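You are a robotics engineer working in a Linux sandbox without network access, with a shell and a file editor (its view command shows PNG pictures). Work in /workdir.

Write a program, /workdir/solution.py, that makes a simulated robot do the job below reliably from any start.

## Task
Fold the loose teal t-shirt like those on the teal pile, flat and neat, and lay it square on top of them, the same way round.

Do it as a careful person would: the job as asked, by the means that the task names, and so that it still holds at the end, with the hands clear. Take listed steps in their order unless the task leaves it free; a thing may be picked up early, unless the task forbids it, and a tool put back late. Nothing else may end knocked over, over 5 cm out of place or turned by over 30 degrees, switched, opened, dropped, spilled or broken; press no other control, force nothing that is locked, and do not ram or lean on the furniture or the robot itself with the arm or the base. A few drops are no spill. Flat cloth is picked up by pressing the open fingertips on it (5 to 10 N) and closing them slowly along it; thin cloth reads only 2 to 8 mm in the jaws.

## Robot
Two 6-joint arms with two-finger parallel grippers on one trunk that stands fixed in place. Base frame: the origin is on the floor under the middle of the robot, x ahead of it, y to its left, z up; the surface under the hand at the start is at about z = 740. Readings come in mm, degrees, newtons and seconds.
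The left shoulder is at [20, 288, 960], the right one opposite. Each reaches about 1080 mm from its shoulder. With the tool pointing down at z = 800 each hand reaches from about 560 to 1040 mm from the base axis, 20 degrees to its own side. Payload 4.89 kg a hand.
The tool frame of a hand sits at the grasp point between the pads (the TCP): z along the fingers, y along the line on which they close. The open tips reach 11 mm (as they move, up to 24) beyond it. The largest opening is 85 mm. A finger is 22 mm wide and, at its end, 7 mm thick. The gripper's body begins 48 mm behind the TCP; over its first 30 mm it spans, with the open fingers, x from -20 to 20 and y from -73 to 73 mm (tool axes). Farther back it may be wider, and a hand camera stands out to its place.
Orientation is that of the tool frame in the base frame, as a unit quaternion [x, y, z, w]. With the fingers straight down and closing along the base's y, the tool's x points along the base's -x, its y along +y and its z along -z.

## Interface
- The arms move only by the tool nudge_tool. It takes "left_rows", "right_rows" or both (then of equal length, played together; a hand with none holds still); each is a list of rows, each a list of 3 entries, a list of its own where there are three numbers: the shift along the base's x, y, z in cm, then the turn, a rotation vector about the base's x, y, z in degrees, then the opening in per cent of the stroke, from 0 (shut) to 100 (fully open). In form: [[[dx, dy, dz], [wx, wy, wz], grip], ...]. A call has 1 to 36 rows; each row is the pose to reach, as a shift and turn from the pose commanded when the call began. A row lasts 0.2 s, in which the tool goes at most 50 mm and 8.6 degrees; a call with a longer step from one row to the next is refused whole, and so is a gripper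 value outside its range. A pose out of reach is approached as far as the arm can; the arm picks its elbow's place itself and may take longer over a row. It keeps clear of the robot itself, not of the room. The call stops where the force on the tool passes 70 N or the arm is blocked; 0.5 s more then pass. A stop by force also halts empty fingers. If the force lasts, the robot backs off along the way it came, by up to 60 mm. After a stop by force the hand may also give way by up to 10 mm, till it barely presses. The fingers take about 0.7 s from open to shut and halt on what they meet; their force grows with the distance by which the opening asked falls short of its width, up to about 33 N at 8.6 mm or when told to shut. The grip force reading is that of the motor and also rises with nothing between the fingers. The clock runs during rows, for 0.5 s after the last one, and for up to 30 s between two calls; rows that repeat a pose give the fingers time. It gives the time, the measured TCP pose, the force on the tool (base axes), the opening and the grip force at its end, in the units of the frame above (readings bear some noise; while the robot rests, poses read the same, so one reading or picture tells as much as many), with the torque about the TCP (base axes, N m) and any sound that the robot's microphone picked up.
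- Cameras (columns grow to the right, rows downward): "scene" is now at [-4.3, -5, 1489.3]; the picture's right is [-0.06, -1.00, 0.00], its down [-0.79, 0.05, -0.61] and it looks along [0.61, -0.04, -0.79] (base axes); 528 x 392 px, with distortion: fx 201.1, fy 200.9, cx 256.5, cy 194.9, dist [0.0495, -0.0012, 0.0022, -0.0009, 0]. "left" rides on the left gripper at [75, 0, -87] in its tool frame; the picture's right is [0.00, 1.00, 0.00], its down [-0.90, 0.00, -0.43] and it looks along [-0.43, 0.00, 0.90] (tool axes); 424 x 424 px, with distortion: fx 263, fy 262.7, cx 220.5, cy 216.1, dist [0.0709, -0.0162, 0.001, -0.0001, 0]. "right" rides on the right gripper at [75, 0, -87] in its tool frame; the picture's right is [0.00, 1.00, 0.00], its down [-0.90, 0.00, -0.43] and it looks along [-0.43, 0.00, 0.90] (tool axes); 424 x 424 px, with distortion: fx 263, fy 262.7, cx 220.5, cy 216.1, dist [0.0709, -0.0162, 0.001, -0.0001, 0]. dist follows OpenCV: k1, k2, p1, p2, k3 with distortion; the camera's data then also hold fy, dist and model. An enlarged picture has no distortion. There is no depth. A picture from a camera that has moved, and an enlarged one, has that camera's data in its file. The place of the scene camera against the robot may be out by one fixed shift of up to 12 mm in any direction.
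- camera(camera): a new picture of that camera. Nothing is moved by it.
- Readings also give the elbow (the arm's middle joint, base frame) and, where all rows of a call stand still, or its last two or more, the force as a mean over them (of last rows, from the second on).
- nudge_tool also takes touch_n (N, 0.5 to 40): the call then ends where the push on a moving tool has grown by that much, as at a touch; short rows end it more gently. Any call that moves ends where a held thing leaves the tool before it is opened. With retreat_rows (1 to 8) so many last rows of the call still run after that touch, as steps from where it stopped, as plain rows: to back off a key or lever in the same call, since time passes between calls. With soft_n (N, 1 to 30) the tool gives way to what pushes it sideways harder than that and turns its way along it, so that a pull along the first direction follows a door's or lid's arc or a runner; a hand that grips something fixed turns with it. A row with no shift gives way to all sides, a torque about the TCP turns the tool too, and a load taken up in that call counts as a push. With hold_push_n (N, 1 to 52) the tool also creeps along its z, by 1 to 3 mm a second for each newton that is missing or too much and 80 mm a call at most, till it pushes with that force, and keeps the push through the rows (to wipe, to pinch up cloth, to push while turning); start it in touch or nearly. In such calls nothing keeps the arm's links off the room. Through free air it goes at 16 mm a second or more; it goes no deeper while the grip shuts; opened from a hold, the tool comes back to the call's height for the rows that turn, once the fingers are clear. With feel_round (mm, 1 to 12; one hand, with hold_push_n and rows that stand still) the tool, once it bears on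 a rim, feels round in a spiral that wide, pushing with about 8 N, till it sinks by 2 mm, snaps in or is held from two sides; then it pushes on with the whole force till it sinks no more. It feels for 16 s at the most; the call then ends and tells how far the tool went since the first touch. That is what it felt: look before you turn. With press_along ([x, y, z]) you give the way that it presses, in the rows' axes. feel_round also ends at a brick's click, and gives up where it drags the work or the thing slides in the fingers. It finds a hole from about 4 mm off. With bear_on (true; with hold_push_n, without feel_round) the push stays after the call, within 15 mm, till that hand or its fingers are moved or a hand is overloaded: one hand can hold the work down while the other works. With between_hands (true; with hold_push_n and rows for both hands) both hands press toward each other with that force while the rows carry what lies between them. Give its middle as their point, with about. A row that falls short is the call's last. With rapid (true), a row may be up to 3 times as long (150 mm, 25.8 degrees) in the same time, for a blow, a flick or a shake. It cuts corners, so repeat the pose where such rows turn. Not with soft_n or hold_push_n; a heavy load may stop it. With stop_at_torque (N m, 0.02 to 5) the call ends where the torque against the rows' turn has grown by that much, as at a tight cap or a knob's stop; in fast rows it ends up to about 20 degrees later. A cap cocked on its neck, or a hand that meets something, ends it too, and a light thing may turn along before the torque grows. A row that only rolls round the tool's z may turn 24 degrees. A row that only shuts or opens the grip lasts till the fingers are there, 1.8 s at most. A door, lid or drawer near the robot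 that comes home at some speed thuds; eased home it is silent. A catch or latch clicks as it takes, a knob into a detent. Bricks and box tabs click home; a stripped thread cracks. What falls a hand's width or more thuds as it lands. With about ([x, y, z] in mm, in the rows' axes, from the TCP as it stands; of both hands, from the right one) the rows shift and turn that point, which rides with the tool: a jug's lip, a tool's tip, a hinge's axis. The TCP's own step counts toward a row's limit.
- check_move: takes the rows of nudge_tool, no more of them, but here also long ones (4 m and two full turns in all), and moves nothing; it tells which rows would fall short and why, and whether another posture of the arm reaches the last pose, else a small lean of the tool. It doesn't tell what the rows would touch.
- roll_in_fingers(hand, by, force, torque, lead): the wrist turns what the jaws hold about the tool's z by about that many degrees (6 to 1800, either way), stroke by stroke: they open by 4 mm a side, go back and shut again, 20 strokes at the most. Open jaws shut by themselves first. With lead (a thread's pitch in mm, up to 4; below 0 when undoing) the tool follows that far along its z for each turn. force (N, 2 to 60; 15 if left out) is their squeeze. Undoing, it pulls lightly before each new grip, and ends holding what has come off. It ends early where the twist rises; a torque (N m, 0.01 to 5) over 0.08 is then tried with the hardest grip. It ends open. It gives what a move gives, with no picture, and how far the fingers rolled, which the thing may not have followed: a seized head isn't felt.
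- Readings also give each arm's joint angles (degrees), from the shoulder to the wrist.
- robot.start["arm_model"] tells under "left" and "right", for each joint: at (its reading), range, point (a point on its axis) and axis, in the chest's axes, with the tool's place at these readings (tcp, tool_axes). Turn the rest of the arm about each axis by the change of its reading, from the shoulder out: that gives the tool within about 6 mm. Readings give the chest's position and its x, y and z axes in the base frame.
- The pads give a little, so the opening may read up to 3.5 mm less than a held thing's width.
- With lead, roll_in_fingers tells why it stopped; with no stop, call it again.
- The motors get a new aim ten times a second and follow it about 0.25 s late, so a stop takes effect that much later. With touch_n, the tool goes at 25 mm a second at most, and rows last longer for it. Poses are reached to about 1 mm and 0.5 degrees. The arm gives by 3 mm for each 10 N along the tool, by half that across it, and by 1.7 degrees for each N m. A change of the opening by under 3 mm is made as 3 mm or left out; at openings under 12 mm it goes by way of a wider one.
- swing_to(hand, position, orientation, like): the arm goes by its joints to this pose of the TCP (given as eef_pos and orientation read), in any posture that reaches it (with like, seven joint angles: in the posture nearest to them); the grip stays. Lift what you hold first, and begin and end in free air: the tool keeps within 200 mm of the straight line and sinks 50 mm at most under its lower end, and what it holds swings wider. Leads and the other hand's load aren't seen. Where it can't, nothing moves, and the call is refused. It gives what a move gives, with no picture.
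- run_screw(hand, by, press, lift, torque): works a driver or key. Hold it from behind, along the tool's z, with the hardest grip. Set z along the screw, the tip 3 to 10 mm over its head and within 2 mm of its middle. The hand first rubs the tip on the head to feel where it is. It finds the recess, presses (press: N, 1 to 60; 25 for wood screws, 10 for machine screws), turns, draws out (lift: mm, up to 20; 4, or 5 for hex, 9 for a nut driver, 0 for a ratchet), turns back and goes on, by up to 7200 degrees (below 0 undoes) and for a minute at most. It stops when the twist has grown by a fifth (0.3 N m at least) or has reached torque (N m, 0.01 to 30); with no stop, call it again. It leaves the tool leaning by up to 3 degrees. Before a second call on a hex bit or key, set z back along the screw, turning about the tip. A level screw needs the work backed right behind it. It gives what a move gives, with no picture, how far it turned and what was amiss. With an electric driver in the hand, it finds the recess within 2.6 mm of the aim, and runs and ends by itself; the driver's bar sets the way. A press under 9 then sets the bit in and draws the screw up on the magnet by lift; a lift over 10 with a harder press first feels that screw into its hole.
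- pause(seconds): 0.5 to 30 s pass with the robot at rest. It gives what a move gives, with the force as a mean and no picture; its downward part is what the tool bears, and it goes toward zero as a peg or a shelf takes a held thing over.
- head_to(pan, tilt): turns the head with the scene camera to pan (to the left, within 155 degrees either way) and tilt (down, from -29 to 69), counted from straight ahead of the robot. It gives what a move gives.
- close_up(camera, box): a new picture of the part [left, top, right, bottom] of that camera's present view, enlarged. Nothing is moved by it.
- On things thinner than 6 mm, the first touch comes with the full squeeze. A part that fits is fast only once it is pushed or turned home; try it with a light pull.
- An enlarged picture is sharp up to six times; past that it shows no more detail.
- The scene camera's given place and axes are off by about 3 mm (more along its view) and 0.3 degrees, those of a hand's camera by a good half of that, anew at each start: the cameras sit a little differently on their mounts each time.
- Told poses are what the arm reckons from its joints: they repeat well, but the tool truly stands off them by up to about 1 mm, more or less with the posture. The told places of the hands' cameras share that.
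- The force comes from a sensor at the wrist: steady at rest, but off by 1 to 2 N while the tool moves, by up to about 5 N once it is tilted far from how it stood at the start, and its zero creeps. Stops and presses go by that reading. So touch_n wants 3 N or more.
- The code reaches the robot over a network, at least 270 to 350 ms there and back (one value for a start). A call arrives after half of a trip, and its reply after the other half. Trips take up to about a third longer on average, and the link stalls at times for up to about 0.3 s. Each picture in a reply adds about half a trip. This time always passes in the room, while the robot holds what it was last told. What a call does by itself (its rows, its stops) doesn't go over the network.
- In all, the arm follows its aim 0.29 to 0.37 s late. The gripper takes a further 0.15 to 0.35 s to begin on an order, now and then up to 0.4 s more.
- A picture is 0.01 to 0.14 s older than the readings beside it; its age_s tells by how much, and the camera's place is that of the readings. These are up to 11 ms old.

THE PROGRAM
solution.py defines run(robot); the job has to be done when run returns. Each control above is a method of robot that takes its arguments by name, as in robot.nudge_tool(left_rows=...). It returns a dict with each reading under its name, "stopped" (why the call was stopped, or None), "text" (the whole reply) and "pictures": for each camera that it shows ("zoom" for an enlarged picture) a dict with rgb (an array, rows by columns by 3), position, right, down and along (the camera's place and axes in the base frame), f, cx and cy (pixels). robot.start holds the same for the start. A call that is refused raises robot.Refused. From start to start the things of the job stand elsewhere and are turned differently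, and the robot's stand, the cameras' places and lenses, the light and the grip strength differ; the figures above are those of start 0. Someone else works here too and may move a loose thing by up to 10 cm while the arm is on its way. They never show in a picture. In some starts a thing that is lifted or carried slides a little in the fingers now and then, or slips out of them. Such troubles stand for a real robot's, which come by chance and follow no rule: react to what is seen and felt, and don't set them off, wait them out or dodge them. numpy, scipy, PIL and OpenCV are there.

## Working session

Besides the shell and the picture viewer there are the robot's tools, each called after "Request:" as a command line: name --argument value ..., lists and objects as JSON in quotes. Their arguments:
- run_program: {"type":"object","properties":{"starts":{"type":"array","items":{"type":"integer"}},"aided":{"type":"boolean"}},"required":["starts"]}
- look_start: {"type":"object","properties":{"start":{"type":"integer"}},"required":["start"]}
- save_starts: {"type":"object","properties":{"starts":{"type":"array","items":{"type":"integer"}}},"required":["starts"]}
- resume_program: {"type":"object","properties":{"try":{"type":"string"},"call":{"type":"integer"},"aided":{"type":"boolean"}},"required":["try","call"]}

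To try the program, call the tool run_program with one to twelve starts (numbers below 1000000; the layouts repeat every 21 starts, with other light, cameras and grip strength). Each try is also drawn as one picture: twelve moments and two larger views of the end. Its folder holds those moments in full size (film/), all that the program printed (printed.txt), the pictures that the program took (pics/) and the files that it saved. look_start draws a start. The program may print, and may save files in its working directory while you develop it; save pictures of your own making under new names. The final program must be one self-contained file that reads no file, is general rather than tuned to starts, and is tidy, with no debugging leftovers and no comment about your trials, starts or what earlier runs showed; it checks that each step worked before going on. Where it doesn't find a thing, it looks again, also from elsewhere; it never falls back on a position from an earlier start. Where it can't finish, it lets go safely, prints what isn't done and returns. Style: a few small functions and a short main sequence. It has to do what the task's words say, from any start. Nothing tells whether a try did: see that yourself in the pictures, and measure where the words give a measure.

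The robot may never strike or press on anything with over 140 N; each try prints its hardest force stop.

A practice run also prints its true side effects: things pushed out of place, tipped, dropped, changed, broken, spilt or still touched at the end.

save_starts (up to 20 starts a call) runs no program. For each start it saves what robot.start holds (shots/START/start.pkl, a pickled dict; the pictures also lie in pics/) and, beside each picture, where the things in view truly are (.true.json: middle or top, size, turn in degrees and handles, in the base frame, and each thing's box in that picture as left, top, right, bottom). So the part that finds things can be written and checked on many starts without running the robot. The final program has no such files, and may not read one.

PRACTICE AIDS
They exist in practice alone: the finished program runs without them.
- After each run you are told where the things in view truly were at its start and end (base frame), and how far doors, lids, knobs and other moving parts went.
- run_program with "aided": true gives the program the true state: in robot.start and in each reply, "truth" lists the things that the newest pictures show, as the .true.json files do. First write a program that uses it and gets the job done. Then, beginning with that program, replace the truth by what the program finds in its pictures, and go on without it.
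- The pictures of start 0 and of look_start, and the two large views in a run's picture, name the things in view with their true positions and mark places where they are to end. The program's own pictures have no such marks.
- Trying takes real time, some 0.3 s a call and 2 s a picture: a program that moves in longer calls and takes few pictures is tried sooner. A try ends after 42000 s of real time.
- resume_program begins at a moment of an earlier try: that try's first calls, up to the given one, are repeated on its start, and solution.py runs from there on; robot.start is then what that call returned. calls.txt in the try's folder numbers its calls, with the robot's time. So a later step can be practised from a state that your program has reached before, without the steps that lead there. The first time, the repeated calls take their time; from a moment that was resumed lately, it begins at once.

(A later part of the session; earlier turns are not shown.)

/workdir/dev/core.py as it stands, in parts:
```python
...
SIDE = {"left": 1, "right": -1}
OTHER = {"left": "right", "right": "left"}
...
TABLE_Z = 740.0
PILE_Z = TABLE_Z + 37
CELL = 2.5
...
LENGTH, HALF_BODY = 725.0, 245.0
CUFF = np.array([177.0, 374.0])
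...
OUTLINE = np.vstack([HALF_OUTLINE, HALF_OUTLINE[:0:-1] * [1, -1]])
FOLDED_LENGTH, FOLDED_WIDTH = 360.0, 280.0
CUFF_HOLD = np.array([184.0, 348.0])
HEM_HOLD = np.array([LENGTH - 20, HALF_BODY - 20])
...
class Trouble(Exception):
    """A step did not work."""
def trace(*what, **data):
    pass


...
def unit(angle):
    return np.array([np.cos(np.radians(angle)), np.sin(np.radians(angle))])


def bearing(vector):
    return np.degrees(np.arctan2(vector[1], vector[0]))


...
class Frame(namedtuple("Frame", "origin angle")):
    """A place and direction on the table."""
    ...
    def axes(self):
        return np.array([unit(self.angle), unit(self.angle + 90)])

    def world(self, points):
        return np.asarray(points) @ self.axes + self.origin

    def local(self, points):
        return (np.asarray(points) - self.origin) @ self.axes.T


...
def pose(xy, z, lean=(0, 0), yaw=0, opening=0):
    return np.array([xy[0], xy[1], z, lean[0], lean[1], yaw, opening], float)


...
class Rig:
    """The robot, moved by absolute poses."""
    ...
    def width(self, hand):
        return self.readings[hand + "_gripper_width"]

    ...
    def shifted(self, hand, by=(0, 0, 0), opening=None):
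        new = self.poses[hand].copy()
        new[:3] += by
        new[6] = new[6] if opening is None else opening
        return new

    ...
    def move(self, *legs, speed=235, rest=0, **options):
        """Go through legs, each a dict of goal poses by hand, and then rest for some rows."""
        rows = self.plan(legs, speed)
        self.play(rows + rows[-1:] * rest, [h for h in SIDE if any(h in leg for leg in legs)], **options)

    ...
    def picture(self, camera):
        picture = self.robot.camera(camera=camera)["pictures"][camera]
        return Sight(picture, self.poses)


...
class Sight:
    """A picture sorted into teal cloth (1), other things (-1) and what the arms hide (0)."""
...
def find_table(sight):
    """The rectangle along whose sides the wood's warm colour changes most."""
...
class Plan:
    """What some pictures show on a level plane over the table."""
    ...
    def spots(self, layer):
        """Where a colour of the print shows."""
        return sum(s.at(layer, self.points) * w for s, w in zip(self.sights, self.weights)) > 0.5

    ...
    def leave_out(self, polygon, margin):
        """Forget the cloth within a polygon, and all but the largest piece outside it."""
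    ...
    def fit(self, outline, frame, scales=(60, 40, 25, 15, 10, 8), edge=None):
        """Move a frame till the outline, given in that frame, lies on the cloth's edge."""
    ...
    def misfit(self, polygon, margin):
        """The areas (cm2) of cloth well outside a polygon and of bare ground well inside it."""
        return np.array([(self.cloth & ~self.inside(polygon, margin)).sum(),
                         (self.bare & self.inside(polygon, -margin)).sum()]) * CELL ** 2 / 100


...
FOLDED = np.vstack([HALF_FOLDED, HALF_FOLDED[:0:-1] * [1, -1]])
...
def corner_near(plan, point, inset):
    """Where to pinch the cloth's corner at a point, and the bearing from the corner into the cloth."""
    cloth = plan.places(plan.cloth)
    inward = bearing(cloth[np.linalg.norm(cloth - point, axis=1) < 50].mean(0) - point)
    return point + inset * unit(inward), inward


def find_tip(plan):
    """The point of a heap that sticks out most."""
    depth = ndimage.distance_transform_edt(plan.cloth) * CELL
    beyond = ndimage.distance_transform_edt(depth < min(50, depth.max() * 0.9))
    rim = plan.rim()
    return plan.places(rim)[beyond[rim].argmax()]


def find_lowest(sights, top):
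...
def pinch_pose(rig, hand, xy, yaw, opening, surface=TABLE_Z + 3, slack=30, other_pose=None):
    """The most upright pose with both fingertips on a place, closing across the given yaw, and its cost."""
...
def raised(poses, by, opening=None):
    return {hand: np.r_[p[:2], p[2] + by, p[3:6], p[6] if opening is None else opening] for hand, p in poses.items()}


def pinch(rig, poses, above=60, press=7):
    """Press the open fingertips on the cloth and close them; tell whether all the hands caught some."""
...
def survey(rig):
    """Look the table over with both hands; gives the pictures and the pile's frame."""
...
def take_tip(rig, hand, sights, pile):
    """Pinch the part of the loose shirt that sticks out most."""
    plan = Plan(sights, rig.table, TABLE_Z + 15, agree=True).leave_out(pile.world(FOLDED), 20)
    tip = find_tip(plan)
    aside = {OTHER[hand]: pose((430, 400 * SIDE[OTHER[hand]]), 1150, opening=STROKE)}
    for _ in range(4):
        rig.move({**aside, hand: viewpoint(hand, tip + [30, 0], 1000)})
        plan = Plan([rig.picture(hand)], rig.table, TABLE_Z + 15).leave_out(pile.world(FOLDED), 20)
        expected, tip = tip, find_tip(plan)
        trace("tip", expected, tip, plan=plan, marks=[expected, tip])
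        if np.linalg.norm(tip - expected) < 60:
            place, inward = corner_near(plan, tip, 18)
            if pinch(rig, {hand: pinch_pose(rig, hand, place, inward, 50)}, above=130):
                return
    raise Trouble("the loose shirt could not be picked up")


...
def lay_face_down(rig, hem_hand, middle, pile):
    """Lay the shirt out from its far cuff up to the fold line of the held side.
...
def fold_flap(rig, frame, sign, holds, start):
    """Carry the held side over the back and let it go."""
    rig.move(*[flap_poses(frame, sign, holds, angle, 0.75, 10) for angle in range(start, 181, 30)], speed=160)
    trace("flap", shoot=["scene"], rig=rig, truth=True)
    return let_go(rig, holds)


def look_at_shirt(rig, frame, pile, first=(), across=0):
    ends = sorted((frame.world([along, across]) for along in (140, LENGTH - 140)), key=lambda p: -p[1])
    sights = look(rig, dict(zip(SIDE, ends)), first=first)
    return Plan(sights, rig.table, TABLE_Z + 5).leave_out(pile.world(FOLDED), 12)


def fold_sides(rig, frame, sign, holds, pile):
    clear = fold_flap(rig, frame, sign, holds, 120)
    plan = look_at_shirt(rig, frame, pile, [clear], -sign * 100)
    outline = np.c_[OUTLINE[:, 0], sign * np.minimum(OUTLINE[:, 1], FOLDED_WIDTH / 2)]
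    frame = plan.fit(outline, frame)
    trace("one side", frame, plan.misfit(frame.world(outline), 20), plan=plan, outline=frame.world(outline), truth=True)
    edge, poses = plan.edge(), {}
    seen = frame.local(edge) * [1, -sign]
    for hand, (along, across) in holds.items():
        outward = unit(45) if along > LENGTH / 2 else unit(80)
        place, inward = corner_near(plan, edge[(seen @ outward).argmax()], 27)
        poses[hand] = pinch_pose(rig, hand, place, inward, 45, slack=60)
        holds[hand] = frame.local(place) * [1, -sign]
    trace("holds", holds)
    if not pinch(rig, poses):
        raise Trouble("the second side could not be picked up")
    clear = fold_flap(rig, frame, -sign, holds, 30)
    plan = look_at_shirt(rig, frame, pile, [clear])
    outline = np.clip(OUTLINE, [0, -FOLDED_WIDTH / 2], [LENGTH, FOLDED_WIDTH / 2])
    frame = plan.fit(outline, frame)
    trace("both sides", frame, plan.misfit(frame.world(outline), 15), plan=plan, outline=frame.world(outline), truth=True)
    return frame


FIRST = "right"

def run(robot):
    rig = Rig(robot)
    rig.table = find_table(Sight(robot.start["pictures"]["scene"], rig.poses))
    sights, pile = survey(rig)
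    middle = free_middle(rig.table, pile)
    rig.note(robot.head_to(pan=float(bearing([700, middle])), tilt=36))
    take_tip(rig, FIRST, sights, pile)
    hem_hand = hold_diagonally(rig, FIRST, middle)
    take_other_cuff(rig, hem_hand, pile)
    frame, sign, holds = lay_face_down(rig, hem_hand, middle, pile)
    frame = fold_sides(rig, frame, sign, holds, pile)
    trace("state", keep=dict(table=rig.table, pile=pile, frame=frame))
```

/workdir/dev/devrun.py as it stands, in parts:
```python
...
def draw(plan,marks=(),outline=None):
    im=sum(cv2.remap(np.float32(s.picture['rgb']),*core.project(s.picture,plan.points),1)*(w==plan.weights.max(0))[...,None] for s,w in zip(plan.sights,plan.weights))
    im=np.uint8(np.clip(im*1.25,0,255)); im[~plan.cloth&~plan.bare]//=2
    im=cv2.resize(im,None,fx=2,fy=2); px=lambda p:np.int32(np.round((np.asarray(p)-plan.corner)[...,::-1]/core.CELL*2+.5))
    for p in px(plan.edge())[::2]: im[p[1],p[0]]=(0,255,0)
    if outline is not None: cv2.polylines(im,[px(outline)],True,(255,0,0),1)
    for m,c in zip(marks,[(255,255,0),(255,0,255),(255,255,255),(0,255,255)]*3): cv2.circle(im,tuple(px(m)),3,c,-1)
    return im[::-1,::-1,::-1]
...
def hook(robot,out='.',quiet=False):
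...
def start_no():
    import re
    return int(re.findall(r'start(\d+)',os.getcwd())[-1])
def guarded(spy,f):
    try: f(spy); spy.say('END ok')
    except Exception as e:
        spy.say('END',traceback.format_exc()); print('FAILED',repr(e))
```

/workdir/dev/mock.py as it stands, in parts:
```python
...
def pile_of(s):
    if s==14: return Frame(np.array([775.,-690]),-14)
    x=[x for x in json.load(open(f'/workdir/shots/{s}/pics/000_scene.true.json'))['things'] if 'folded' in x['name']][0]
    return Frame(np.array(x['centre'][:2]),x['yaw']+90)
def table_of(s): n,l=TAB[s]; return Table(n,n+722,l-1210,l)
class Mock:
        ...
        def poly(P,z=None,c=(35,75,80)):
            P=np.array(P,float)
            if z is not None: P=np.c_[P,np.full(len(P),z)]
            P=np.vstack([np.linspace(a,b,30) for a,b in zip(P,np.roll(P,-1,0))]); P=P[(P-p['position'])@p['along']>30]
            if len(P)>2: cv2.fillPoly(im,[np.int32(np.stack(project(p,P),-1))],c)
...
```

```bash
cd /workdir; cat dev/devrun.py dev/mock.py dev/t1.py dev/geo.py dev/mont.py; cat solution.py; ls runs/004_start42 runs/004_start42/film runs/004_start42/pics shots/0 shots/0/pics
```

```text
"""dev hooks around core"""
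import os, time, pickle, traceback, numpy as np, cv2
import core
np.set_printoptions(precision=1, suppress=True, linewidth=200, legacy='1.25')
class Spy:
    def __init__(s,robot):
        s._r=robot; s.start=robot.start; s.Refused=robot.Refused; s.n=0; s.truth=robot.start.get('truth'); s.clock=robot.start.get('clock',0); s.t0=time.time()
    def __getattr__(s,name):
        f=getattr(s._r,name)
        def call(**k):
            r=f(**k); s.n+=1
            if 'truth' in r: s.truth=r['truth']
            s.clock=r.get('clock',s.clock)
            return r
        return call
def draw(plan,marks=(),outline=None):
    im=sum(cv2.remap(np.float32(s.picture['rgb']),*core.project(s.picture,plan.points),1)*(w==plan.weights.max(0))[...,None] for s,w in zip(plan.sights,plan.weights))
    im=np.uint8(np.clip(im*1.25,0,255)); im[~plan.cloth&~plan.bare]//=2
    im=cv2.resize(im,None,fx=2,fy=2); px=lambda p:np.int32(np.round((np.asarray(p)-plan.corner)[...,::-1]/core.CELL*2+.5))
    for p in px(plan.edge())[::2]: im[p[1],p[0]]=(0,255,0)
    if outline is not None: cv2.polylines(im,[px(outline)],True,(255,0,0),1)
    for m,c in zip(marks,[(255,255,0),(255,0,255),(255,255,255),(0,255,255)]*3): cv2.circle(im,tuple(px(m)),3,c,-1)
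    return im[::-1,::-1,::-1]
def fmt(x):
    if isinstance(x,core.Frame): return f'Frame({np.round(x.origin)},{x.angle:.1f})'
    if isinstance(x,(float,np.floating)): return f'{x:.2f}'
    return str(x)
def hook(robot,out='.',quiet=False):
    spy=Spy(robot); log=open(f'{out}/log.txt','w'); 
    def say(*a): print(f'[{spy.n} {spy.clock:.0f}s {time.time()-spy.t0:.0f}]',*a,file=log,flush=True)
    def trace(*what,rig=None,reply=None,plan=None,marks=(),outline=None,truth=False,shoot=(),keep=None):
        if reply is not None:
            extra=[l for l in reply['text'].split('\n') if not l.startswith(('clock','left_','right_','chest','head','left joints','right joints'))]
            say('  .',*[f"{h[0]}{np.round(rig.poses[h][:6]).astype(int).tolist()} w{rig.width(h)} F{reply[h+'_force']}" for h in core.SIDE],*(['!!']+extra if extra else [])); return
        for c in shoot: rig.picture(c)
        say(*map(fmt,what))
        if plan is not None: cv2.imwrite(f"{out}/v{spy.n:03d}_{what[0].replace(' ','_')}.png",draw(plan,marks,outline))
        if truth and spy.truth:
            for t in spy.truth:
                if 'loose' in t['name']: say('    T',{k:(np.array(v).astype(int).tolist() if isinstance(v,list) else v) for k,v in t.items() if k not in('name','box')})
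        if keep: pickle.dump(keep,open(f'{out}/{what[0]}.pkl','wb'))
    core.trace=trace
    if not hasattr(core.Rig,'_pic'): core.Rig._pic=core.Rig.picture
    def picture(self,camera):
        s=core.Rig._pic(self,camera)
        if not quiet: pickle.dump((s.picture,dict(self.poses),self.table,spy.truth),open(f'{out}/s{spy.n:03d}_{camera}.pkl','wb'))
        return s
    core.Rig.picture=picture
    spy.say=say
    return spy
def start_no():
    import re
    return int(re.findall(r'start(\d+)',os.getcwd())[-1])
def guarded(spy,f):
    try: f(spy); spy.say('END ok')
    except Exception as e:
        spy.say('END',traceback.format_exc()); print('FAILED',repr(e))
"""kinematic mock with crude synthetic pictures; the scene is chosen by the calling function"""
import sys, os, pickle, json, inspect, numpy as np, cv2
import core, devrun
from core import *
TAB={0:(185,450),1:(380,270),2:(280,565),3:(290,520),4:(232,462),5:(236,472),6:(195,515),7:(228,420),8:(470,475),9:(485,360),10:(335,305),11:(183,382),12:(232,412),13:(425,522),14:(432,225),15:(230,530),16:(432,503),17:(280,160),18:(230,612),19:(280,573)}
def pile_of(s):
    if s==14: return Frame(np.array([775.,-690]),-14)
    x=[x for x in json.load(open(f'/workdir/shots/{s}/pics/000_scene.true.json'))['things'] if 'folded' in x['name']][0]
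    return Frame(np.array(x['centre'][:2]),x['yaw']+90)
def table_of(s): n,l=TAB[s]; return Table(n,n+722,l-1210,l)
class Mock:
    class Refused(Exception): pass
    def __init__(m,s,face):
        m.start=pickle.load(open(f'/workdir/shots/{s}/start.pkl','rb')); m.r={k:v for k,v in m.start.items() if k!='pictures'}
        m.pile=pile_of(s); m.face=face; m.r['text']='clock'
        m.heap=np.array(json.load(open(f'/workdir/shots/{s}/pics/000_scene.true.json'))['things'][0]['corners'])[:,:2]
    def head_to(m,**k): m.r['clock']+=2; return dict(m.r)
    def pause(m,seconds): m.r['clock']+=seconds+.8; return dict(m.r)
    def nudge_tool(m,**k):
        for h in SIDE:
            rows=k.get(h+'_rows')
            if not rows: continue
            assert len(rows)<=36
            P=np.array([[0,0,0]]+[r[0] for r in rows])*10; R=Rotation.from_rotvec([[0,0,0]]+[r[1] for r in rows],degrees=True)
            f=3 if k.get('rapid') else 1
            assert np.linalg.norm(np.diff(P,axis=0),axis=1).max()<=50*f and np.degrees((R[1:]*R[:-1].inv()).magnitude()).max()<=8.6*f,'row too long'
            m.r[h+'_eef_pos']=list(m.r[h+'_eef_pos']+P[-1]); m.r[h+'_orientation']=list((R[-1]*Rotation.from_quat(m.r[h+'_orientation'])).as_quat())
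            m.r[h+'_gripper_width']=round(max(2.2,rows[-1][2]*.85),1); n=len(rows)
        m.r['clock']+=n*.2+.9
        return dict(m.r)
    def camera(m,camera):
        m.r['clock']+=.7
        p=dict(m.start['pictures'][camera])
        if camera!='scene':
            R=Rotation.from_quat(m.r[camera+'_orientation']); p['position']=m.r[camera+'_eef_pos']+R.apply([75,0,-87])
            p['right'],p['down'],p['along']=R.apply([[0,1,0],[-.902,0,-.432],[-.432,0,.902]])
        else:
            a=np.radians(36); p['right'],p['down'],p['along']=np.array([[0,-1,0],[-np.sin(a),0,-np.cos(a)],[np.cos(a),0,-np.sin(a)]])
        im=np.zeros_like(p['rgb']); im[:]=(120,88,60)
        def poly(P,z=None,c=(35,75,80)):
            P=np.array(P,float)
            if z is not None: P=np.c_[P,np.full(len(P),z)]
            P=np.vstack([np.linspace(a,b,30) for a,b in zip(P,np.roll(P,-1,0))]); P=P[(P-p['position'])@p['along']>30]
            if len(P)>2: cv2.fillPoly(im,[np.int32(np.stack(project(p,P),-1))],c)
        def packet(fr,z):
            poly(fr.world(FOLDED),z); poly(fr.world(box(-85,30,185)),z,(220,215,190)); poly(fr.world(box(-50,20,150)),z,(200,100,40))
        packet(m.pile,PILE_Z)
        st={f.function:f.frame.f_locals for f in inspect.stack()}
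        pos={h:np.array(m.r[h+'_eef_pos']) for h in SIDE}
        if 'take_lowest' in st:
            t=pos[st['take_lowest']['holder']]
            for a in range(0,180,20):
                u=np.r_[unit(a),0]*70; poly([t,t+u-[0,0,700],t-[0,0,800],t-u-[0,0,700]])
        elif 'hem_hand_of' in st:
            a,b=pos[core.FIRST],pos[OTHER[core.FIRST]]
            poly([a+(b-a)*f-[0,0,d] for f,d in [(0,0),(.33,320),(.28,350),(.33,490),(.75,390),(.9,280),(1,0)]])
        elif 'take_other_cuff' in st:
            L=st['take_other_cuff']; c=np.array([L['x']-70,L['y']-250*L['side']]); poly(c+np.array([[0,0],[-140,38],[-300,0],[-300,-400],[-30,-190]])*[1,L['side']],744)
        elif 'lay_face_down' in st and 'way' not in st['lay_face_down']:
            a,b=pos['left'],pos['right']; poly([a,b,b-[0,0,550],a-[0,0,550]]); c=(a+b)/2-[0,0,300]
            if m.face: poly([c+[0,y,z] for y,z in box(-40,40,150)],c=(200,100,40))
        elif m.extra(st,poly,packet): pass
        elif 'look_at_shirt' in st:
            L=st['look_at_shirt']; s=np.sign(L['across'])
            poly(L['frame'].world(np.clip(OUTLINE,[0,-140 if s>=0 else -999],[999,140 if s<=0 else 999])),745)
        else: poly(m.heap,755)
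        p['rgb']=im
        return {'pictures':{camera:p}}
    def extra(m,st,poly,packet): return False
if __name__=='__main__':
    for s in (map(int,sys.argv[1:]) if sys.argv[1:] else range(20)):
        for first,face in (('right',1),('left',0),('right',0),('left',1)):
            core.FIRST=first; out=f'/tmp/mock/{s}_{first}{face}'; os.makedirs(out,exist_ok=True)
            spy=devrun.hook(Mock(s,face),out,quiet=True); print(s,first,face,end=' '); devrun.guarded(spy,core.run); print(round(spy.clock),end=' | ')
        print()
import core, pickle, json, glob, time
from core import *
from geo import save
class Fake:
    def __init__(s,d): s.start=d
ims=[]; ims2=[]
for s in range(20):
    d=pickle.load(open(f'../shots/{s}/start.pkl','rb'))
    rig=Rig(Fake(d)); t=time.time()
    S=[Sight(d['pictures'][c],rig.poses) for c in ('scene','left','right')]; t1=time.time()
    tab=find_table(S[0]); t2=time.time()
    pl=Plan(S,tab,PILE_Z); t3=time.time(); pile=find_pile(pl); t4=time.time()
    tr=[(x['centre'],x['yaw']+90) for x in json.load(open(f'../shots/{s}/pics/000_scene.true.json'))['things'] if 'folded' in x['name']][:1]
    print(s,[int(x) for x in tab],tab.far-tab.near,tab.left-tab.right,pile and (pile.origin.round(),round(pile.angle,1),'free',(tab.left-pile.world(FOLDED)[2:,1]).round()),tr,np.diff([t,t1,t2,t3,t4]).round(2))
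    if s in (0,2,13,17):
        row=[]
        for x in S:
            im=x.picture['rgb'].copy(); im[x.cloth==0,0]=200; 
            cv2.drawContours(im,cv2.findContours(np.uint8(x.cloth>0),1,1)[0],-1,(0,255,0),1); row.append(im[:392])
        ims.append(np.hstack(row))
save('/tmp/a.png',np.vstack(ims))
import numpy as np, cv2, pickle, json
def project(pic, P):
    d = np.asarray(P, float) - np.asarray(pic['position'])
    z = d @ np.asarray(pic['along']); 
    x = d @ np.asarray(pic['right']) / z; y = d @ np.asarray(pic['down']) / z
    k = pic.get('dist')
    if k is not None:
        r2 = x*x+y*y; s = 1+k[0]*r2+k[1]*r2*r2+k[4]*r2**3
        x, y = x*s+2*k[2]*x*y+k[3]*(r2+2*x*x), y*s+k[2]*(r2+2*y*y)+2*k[3]*x*y
        z = np.where(r2>4, -1, z)
    u = pic['f']*x+pic['cx']; v = pic.get('fy',pic['f'])*y+pic['cy']
    return np.stack([np.where(z>1,u,-1e4),np.where(z>1,v,-1e4)],-1)
def top(pic, z=740, x0=1200, y0=900, H=1200, W=2000, res=4):
    r,c = np.mgrid[0:int(H/res),0:int(W/res)]
    P = np.stack([x0-r*res, y0-c*res, np.full(r.shape,z)],-1)
    uv = project(pic,P).astype(np.float32)
    return cv2.remap(pic['rgb'],uv[...,0],uv[...,1],cv2.INTER_LINEAR)
def loadpic(p):
    d=json.load(open(p.replace('.png','.json'))); d['rgb']=cv2.imread(p)[...,::-1].copy(); return d
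def save(p,im): cv2.imwrite(p,im[...,::-1] if im.ndim==3 else im)
import sys,glob
from PIL import Image, ImageDraw
# usage: mont.py out cols width files...
out,cols,w=sys.argv[1],int(sys.argv[2]),int(sys.argv[3]); fs=sys.argv[4:]
ims=[Image.open(f).convert('RGB') for f in fs]
h=max(int(w*min(i.height/i.width,0.85)) for i in ims) if len({i.size for i in ims})>1 else int(w*ims[0].height/ims[0].width)
W=Image.new('RGB',(cols*w,h*((len(fs)+cols-1)//cols)))
for k,(f,i) in enumerate(zip(fs,ims)):
    sc=min(w/i.width,h/i.height); i=i.resize((int(i.width*sc),int(i.height*sc)),Image.LANCZOS)
    p=f.split('/'); run=[x for x in p if '_start' in x]
    ImageDraw.Draw(i).text((3,3),(run[0]+' ' if run else '')+p[-1][:-4],fill=(255,0,0))
    W.paste(i,((k%cols)*w,(k//cols)*h))
W.save(out)
import sys,os; sys.path.insert(0,'/workdir/dev')
from lib import *
L,R='left','right'
def airgrab(g,h,p,heading):
    r=tool(heading,85); z=r.apply([0,0,1]); p=np.array(p,float)
    g.move({h:(p-z*170,r,100)},tag='pre'); g.cam(h); g.cam('scene')
    return r,z
def close_at(g,h,p,z):
    g.move({h:(np.array(p)+z*8,),'speed':160},{h:(None,None,0)},tag='grab'); g.cam(h)
def lay(g,d,top,drop):
    yc=90
    g.move({L:([760,yc+d/2,top],tool(-35,50)),R:([760,yc-d/2,top],tool(35,50))},hold=4,tag='stretch')
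    g.cam('scene'); g.truth()
    g.move({L:([800,yc+d/2,750+drop],tool(-35,40)),R:([800,yc-d/2,750+drop],tool(35,40))},
           {L:([330,yc+d/2,800],tool(-35,0)),R:([330,yc-d/2,800],tool(35,0))},tag='lay')
    g.head(5,55); g.cam('scene',[100,80,420,320]); g.truth()
def run(robot):
    v=int(os.getcwd().split('start')[-1])//21
    g=Rig(robot)
    first={1:[412,38,790],2:[412,38,790],3:[630,-95,830],4:[520,-47,890]}[v]
    rot=tool(0,0,0)
    g.move({L:(first[:2]+[930],rot,60 if v<3 else 100),R:([450,-350,1050],tool(50,60),100)},{L:(first,)},tag='above'); g.cam(L)
    z={1:765,2:765,3:775,4:850}[v]
    g.move({L:(first[:2]+[z],),'speed':100},{L:(None,None,0)},tag='close'); g.cam(L)
    top={1:1650,2:1740,3:1600,4:1600}[v]
    g.move({L:(first[:2]+[1000],)},{L:([520,80,1300],tool(-20,40))},{L:([520,80,top],tool(-20,85))},tag='lift')
    g.head(5,18); t=g.truth()
    pick=lambda t: np.array(t['own_corners'][1] if v==1 else min(t['own_corners'],key=lambda c:c[2]))+[0,0,18]
    r,zz=airgrab(g,R,pick(t),50)
    t=g.truth(); close_at(g,R,pick(t),zz)
    d=np.linalg.norm(g.pos(L)-g.pos(R)); print('d',d)
    lay(g,d-15,1500 if v==1 else 1400,700 if v==1 else 520)
runs/004_start42:
calls.txt
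film
film.png
pics
printed.txt
solution.py

runs/004_start42/film:
00_0s.png
01_7s.png
02_7s.png
03_13s.png
04_18s.png
05_19s.png
06_19s.png
07_24s.png
08_30s.png
09_36s.png
10_36s.png
11_37s.png

runs/004_start42/pics:
000_left.json
000_left.png
000_right.json
000_right.png
000_scene.json
000_scene.png
002_left.json
002_left.png
005_left.json
005_left.png
011_right.json
011_right.png
012_scene.json
012_scene.png
015_right.json
015_right.png
017_scene.json
017_scene.png
021_zoom.json
021_zoom.png

shots/0:
pics
start.pkl

shots/0/pics:
000_left.json
000_left.png
000_left.true.json
000_right.json
000_right.png
000_right.true.json
000_scene.json
000_scene.png
000_scene.true.json
```

View /workdir/runs/004_start42/film.png

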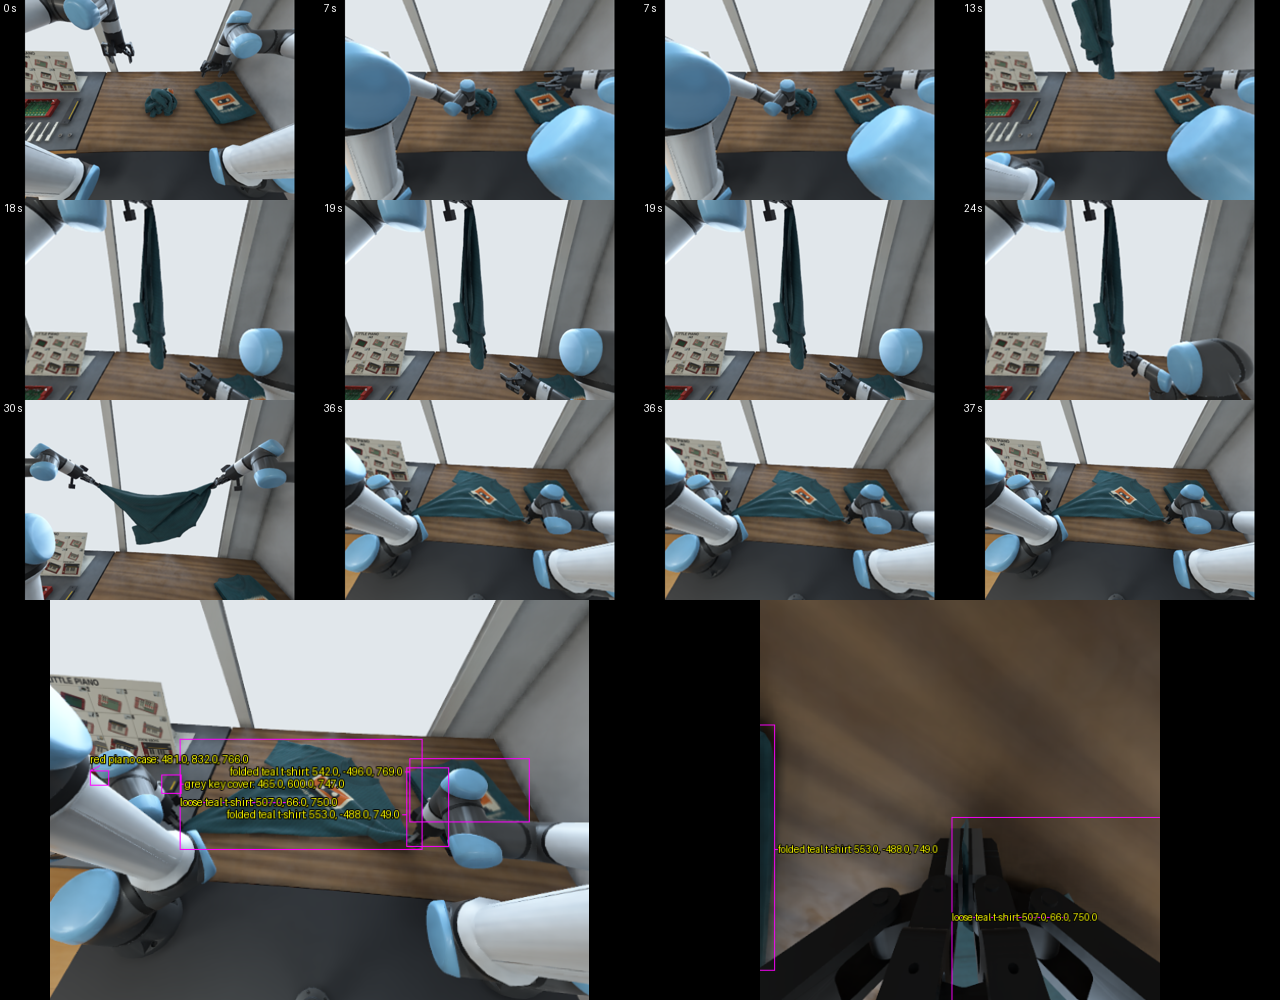

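View /workdir/start0/pics/000_scene.png

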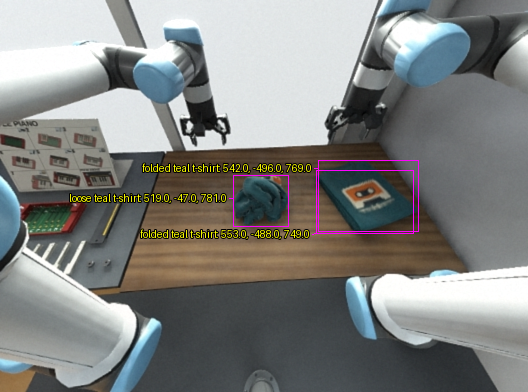

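```bash
cd /workdir/dev; cat > t2.py <<'E'
import core, pickle, json, time, devrun
from core import *
from geo import save
from mock import pile_of, table_of
class Fake:
    def __init__(s,d): s.start=d
ims=[]
for s in range(20):
    d=pickle.load(open(f'../shots/{s}/start.pkl','rb'))
    rig=Rig(Fake(d))
    S=[Sight(d['pictures'][c],rig.poses) for c in ('scene','left','right')]
    tab=table_of(s); pile=pile_of(s)
    tr=json.load(open(f'../shots/{s}/pics/000_scene.true.json'))['things'][0]
    pl=Plan(S,tab,TABLE_Z+15,agree=True).leave_out(pile.world(FOLDED),20)
    tip=find_tip(pl); oc=np.array(tr.get('own_corners',tr['corners']))
    c=np.array(tr['centre'][:2])
    print(s,tip,oc[0].round(),np.linalg.norm(tip-oc[0,:2]).round(),'centre',c.round(),'bearing',round(bearing(oc[0,:2]-c)),tab)
    im=devrun.draw(pl,[tip,oc[0,:2]]); p=((c-pl.corner)/CELL*2).astype(int); H,W=im.shape[:2]; r,cc=H-1-p[0],W-1-p[1]
    im=np.pad(im,((200,200),(200,200),(0,0)))[r+50:r+350,cc+50:cc+350]; ims.append(im)
cv2.imwrite('/tmp/a.png',np.vstack([np.hstack(ims[i:i+5]) for i in range(0,20,5)]))
E
python t2.py
```

```text
0 [ 590. -135.] [406.  40. 742.] 254.0 centre [519. -47.] bearing 142 Table(near=185, far=907, right=-760, left=450)
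1 [ 510.  -257.5] [ 511. -254.  742.] 4.0 centre [ 648. -296.] bearing 163 Table(near=380, far=1102, right=-940, left=270)
2 [682.5 147.5] [445. 125. 742.] 239.0 centre [586. 104.] bearing 172 Table(near=280, far=1002, right=-645, left=565)
3 [ 682.5 -140. ] [469.   4. 742.] 258.0 centre [594. -65.] bearing 151 Table(near=290, far=1012, right=-690, left=520)
4 [ 669.5 -188. ] [452. -52. 742.] 257.0 centre [ 583. -109.] bearing 156 Table(near=232, far=954, right=-748, left=462)
5 [691. -48.] [412.   3. 742.] 284.0 centre [550. -35.] bearing 165 Table(near=236, far=958, right=-738, left=472)
6 [380.  40.] [367.  51. 742.] 17.0 centre [507.  25.] bearing 169 Table(near=195, far=917, right=-695, left=515)
7 [610.5 -75. ] [343. -26. 742.] 272.0 centre [477. -75.] bearing 160 Table(near=228, far=950, right=-790, left=420)
8 [657.5 -15. ] [669. -13. 742.] 12.0 centre [ 776. -107.] bearing 139 Table(near=470, far=1192, right=-735, left=475)
9 [592.5 -67.5] [596. -44. 742.] 24.0 centre [ 703. -138.] bearing 139 Table(near=485, far=1207, right=-850, left=360)
10 [ 785.  -132.5] [ 505. -194.  742.] 287.0 centre [ 647. -178.] bearing -174 Table(near=335, far=1057, right=-905, left=305)
11 [ 620.5 -143. ] [364. -45. 742.] 275.0 centre [ 490. -112.] bearing 152 Table(near=183, far=905, right=-828, left=382)
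12 [ 652.  -240.5] [446. -86. 742.] 258.0 centre [ 567. -162.] bearing 148 Table(near=232, far=954, right=-798, left=412)
13 [897.5 -63. ] [607.  -9. 742.] 295.0 centre [747. -39.] bearing 168 Table(near=425, far=1147, right=-688, left=522)
14 [ 869.5 -327.5] [ 588. -303.  742.] 283.0 centre [ 716. -364.] bearing 155 Table(near=432, far=1154, right=-985, left=225)
15 [677.5 -12.5] [443. -19. 742.] 235.0 centre [583. -49.] bearing 168 Table(near=230, far=952, right=-680, left=530)
16 [767.  -84.5] [616.  39. 742.] 195.0 centre [758.  23.] bearing 174 Table(near=432, far=1154, right=-707, left=503)
17 [ 747.5 -460. ] [ 476. -324.  742.] 304.0 centre [ 602. -391.] bearing 152 Table(near=280, far=1002, right=-1050, left=160)
18 [460.  -30.5] [424.  82. 742.] 118.0 centre [557.  32.] bearing 159 Table(near=230, far=952, right=-598, left=612)
19 [650. -87.] [450.  66. 742.] 252.0 centre [574.  -6.] bearing 150 Table(near=280, far=1002, right=-637, left=573)
```

View /tmp/a.png

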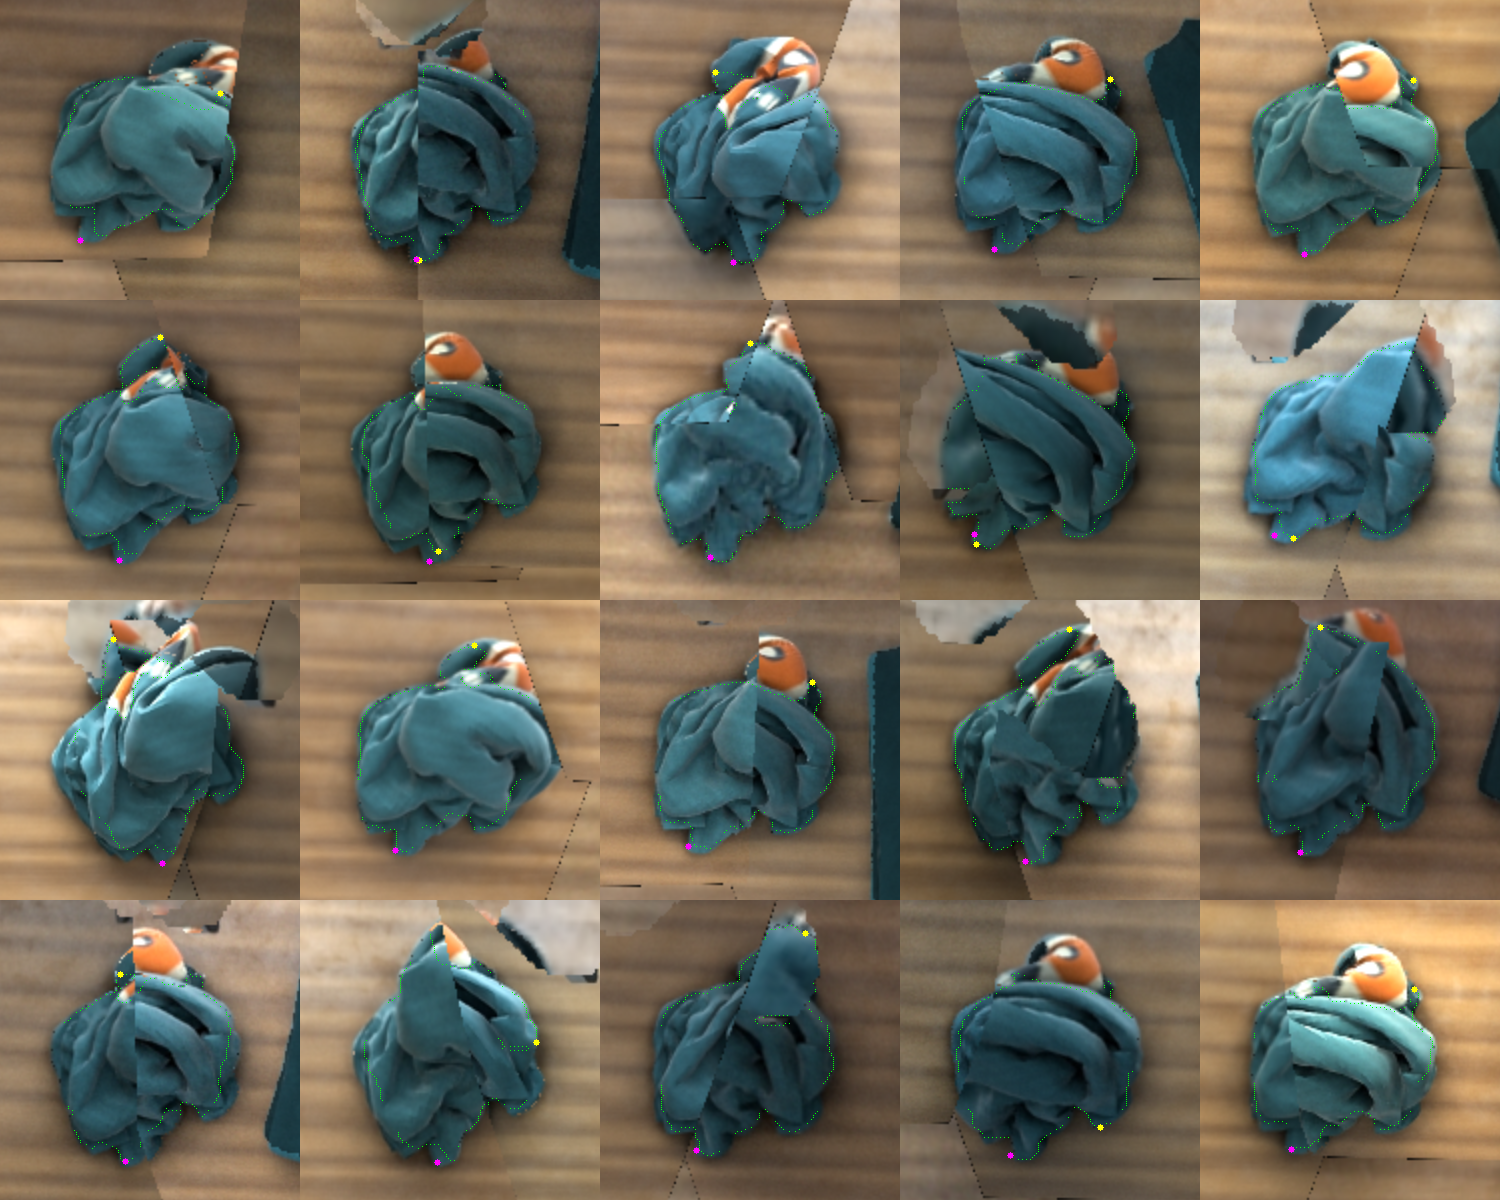

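```bash
cd /workdir/dev; python - <<'E'
import re
s=open('core.py').read()
def repl(name,new):
    global s
    m=re.search(r'^def %s\(.*?(?=^(def |class |# ---|[A-Z_]+ = )|\Z)'%name,s,re.S|re.M)
    s=s[:m.start()]+new.strip('\n')+'\n\n\n'+s[m.end():]
repl('find_tip','''
def find_tip(plan):
    """The point of a heap that sticks out most on the side facing the robot."""
    depth = ndimage.distance_transform_edt(plan.cloth) * CELL
    beyond = ndimage.distance_transform_edt(depth < min(50, depth.max() * 0.9)) * CELL
    places = plan.places(plan.cloth)
    return places[(beyond[plan.cloth] - 0.5 * places[:, 0]).argmax()]
''')
s=s.replace("if np.linalg.norm(tip - expected) < 60:","if np.linalg.norm(tip - expected) < 90:")
s=s.replace("plan = Plan([rig.picture(hand)], rig.table, TABLE_Z + 15).leave_out(pile.world(FOLDED), 20)","plan = Plan([rig.picture(hand)], rig.table, TABLE_Z + 8).leave_out(pile.world(FOLDED), 20)")
repl('lay_face_down','''
def lay_out(rig, holds, middle):
    """Lift the shirt by one side and lay it down away from the robot, up to that side's fold line; gives its frame."""
    side = 1 if holds["left"][0] > holds["right"][0] else -1

    def hands_at(x, laid):
        return {hand: pose((x, middle + side * (along - LENGTH / 2)), TABLE_Z + 15 + CUFF[1] + across - laid, yaw=-70 * SIDE[hand])
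                for hand, (along, across) in holds.items()}

    cuff_x, fold = max(rig.table.near + 25, 280), CUFF[1] + FOLDED_WIDTH / 2
    rig.move(raised(rig.poses, 120), hands_at(cuff_x + 200, -50), rest=3)
    trace("hanging", shoot=["scene"], rig=rig, truth=True)
    rig.move(hands_at(max(cuff_x - 60, 270), -40), rest=3)
    rig.move(hands_at(cuff_x + 170, 130), hands_at(cuff_x + fold + 25, fold + 10), speed=200)
    frame = Frame(np.array([cuff_x + CUFF[1], middle - side * LENGTH / 2]), 90 * side)
    trace("laid", frame, shoot=["scene", "left", "right"], rig=rig, truth=True)
    return frame
''')
repl('fold_sides','''
def take_side(rig, plan, frame, sign):
    """Pinch the hem corner and the cuff of one side; gives the places held."""
    edge, poses, holds = plan.edge(), {}, {}
    seen = frame.local(edge) * [1, sign]
    for hand, side in SIDE.items():
        outward = unit(45) if side * frame.axes[0, 1] > 0 else unit(95)
        place, inward = corner_near(plan, edge[(seen @ outward).argmax()], 27)
        poses[hand] = pinch_pose(rig, hand, place, inward, 45, slack=60)
        holds[hand] = frame.local(place) * [1, sign]
    trace("holds", holds)
    if not pinch(rig, poses):
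        raise Trouble("the side of the shirt could not be picked up")
    return holds


def fold_sides(rig, holds, middle, pile):
    """Lay the shirt on its face and fold both sides over its back; gives its frame."""
    for _ in range(2):
        frame = lay_out(rig, holds, middle)
        far = np.sign(frame.axes[1, 0])
        plan = look_at_shirt(rig, frame, pile, [fold_flap(rig, frame, far, holds, 120)], -far * 100)
        outline = np.c_[OUTLINE[:, 0], far * np.minimum(OUTLINE[:, 1], FOLDED_WIDTH / 2)]
        frame = plan.fit(outline, frame)
        shown = (plan.spots("orange") & plan.cloth).sum() * CELL ** 2 / 100
        trace("one side", frame, shown, plan.misfit(frame.world(outline), 20), plan=plan, outline=frame.world(outline), truth=True)
        holds = take_side(rig, plan, frame, -far)
        if shown < 5:
            break
    plan = look_at_shirt(rig, frame, pile, [fold_flap(rig, frame, -far, holds, 30)])
    outline = np.clip(OUTLINE, [0, -FOLDED_WIDTH / 2], [LENGTH, FOLDED_WIDTH / 2])
    frame = plan.fit(outline, frame)
    trace("both sides", frame, plan.misfit(frame.world(outline), 15), plan=plan, outline=frame.world(outline), truth=True)
    return frame
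''')
s=s.replace('FIRST = "right"','FIRST = "left"')
s=s.replace('''    frame, sign, holds = lay_face_down(rig, hem_hand, middle, pile)
    frame = fold_sides(rig, frame, sign, holds, pile)
''','''    frame = fold_sides(rig, {hem_hand: HEM_HOLD - [8, 0], OTHER[hem_hand]: CUFF_HOLD}, middle, pile)
''')
open('core.py','w').write(s)
m=open('mock.py').read()
m=m.replace("for first,face in (('right',1),('left',0),('right',0),('left',1)):","for first,face in (('left',0),('right',0)):")
m=m.replace("else: poly(m.heap,755)","""else:
            poly(m.centre+np.array([unit(a)*105 for a in range(0,360,20)]),748); u=m.h1-m.centre; poly([m.h1,m.centre+u[::-1]*[.4,-.4],m.centre-u[::-1]*[.4,-.4]],748)""")
m=m.replace("        m.heap=np","        t=json.load(open(f'/workdir/shots/{s}/pics/000_scene.true.json'))['things'][0]; m.centre=np.array(t['centre'][:2]); m.h1=np.array(t['own_corners'][0][:2])\n        m.heap=np")
open('mock.py','w').write(m)
open('edit.py','w').write('''import re
class Src:
    def __init__(s,p='/workdir/dev/core.py'): s.p=p; s.s=open(p).read()
    def func(s,name,new):
        m=re.search(r'^def %s\\(.*?(?=^(def |class |# ---|[A-Z_]+ = )|\\Z)'%name,s.s,re.S|re.M)
        s.s=s.s[:m.start()]+(new.strip('\\n')+'\\n\\n\\n' if new.strip() else '')+s.s[m.end():]
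    def method(s,name,new):
        m=re.search(r'^    def %s\\(.*?\\n(?=\\n    def |\\n    @|\\n\\n\\S)'%name,s.s,re.S|re.M)
        s.s=s.s[:m.start()]+new.strip('\\n')+'\\n'+s.s[m.end():]
    def sub(s,a,b,n=1):
        assert s.s.count(a)==n,(s.s.count(a),a); s.s=s.s.replace(a,b)
    def save(s): open(s.p,'w').write(s.s.rstrip('\\n')+'\\n')
''')
E
time python mock.py
```

```text
0 left 0 87 | 0 right 0 90 | 
1 left 0 89 | 1 right 0 90 | 
2 left 0 88 | 2 right 0 90 | 
3 left 0 89 | 3 right 0 90 | 
4 left 0 89 | 4 right 0 90 | 
5 left 0 88 | 5 right 0 90 | 
6 left 0 88 | 6 right 0 90 | 
7 left 0 88 | 7 right 0 90 | 
8 left 0 88 | 8 right 0 89 | 
9 left 0 88 | 9 right 0 89 | 
10 left 0 89 | 10 right 0 88 | 
11 left 0 89 | 11 right 0 91 | 
12 left 0 88 | 12 right 0 91 | 
13 left 0 89 | 13 right 0 90 | 
14 left 0 90 | 14 right 0 89 | 
15 left 0 88 | 15 right 0 89 | 
16 left 0 87 | 16 right 0 89 | 
17 left 0 90 | 17 right 0 88 | 
18 left 0 88 | 18 right 0 89 | 
19 left 0 88 | 19 right 0 90 | 
real	1m15.202s
user	1m10.419s
sys	0m1.926s
```

```bash
cd /workdir; cat > solution.py <<'E'
import sys; sys.path.insert(0,'/workdir/dev')
import core, devrun
from core import *
def pile_test(robot, v):
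    rig = Rig(robot)
    rig.table = find_table(Sight(robot.start["pictures"]["scene"], rig.poses))
    sights, pile = survey(rig)
    rig.move({'right':rig.shifted('right',opening=0)}); core.trace('empty',rig.width('right'))
    place,yaw=(pile.world([-160,0]),pile.angle+90) if v==0 else (pile.world([0,122]),pile.angle)
    p=pinch_pose(rig,'right',place,yaw,70,surface=PILE_Z-6,slack=0)
    rig.move({'left':pose((500,50),1000,60*unit(-80),-80,85)})
    print(pinch(rig,{'right':p}))
    core.trace('pinched',shoot=['left','right'],rig=rig,truth=True)
    rig.holding.clear()
    for by in ([(0,0,100),(80,0,200),(60,0,150)] if v==0 else [(0,0,40),(0,150,0),(0,200,-50)]):
        rig.move({'right':rig.shifted('right',by)})
        core.trace('moved',shoot=['left','scene'],rig=rig,truth=True)
def run(robot):
    spy=devrun.hook(robot); n=devrun.start_no()
    if n in (105,126): devrun.guarded(spy,lambda r:pile_test(r,n==126))
    else: devrun.guarded(spy,core.run)
E
```

```text
(no output)
```

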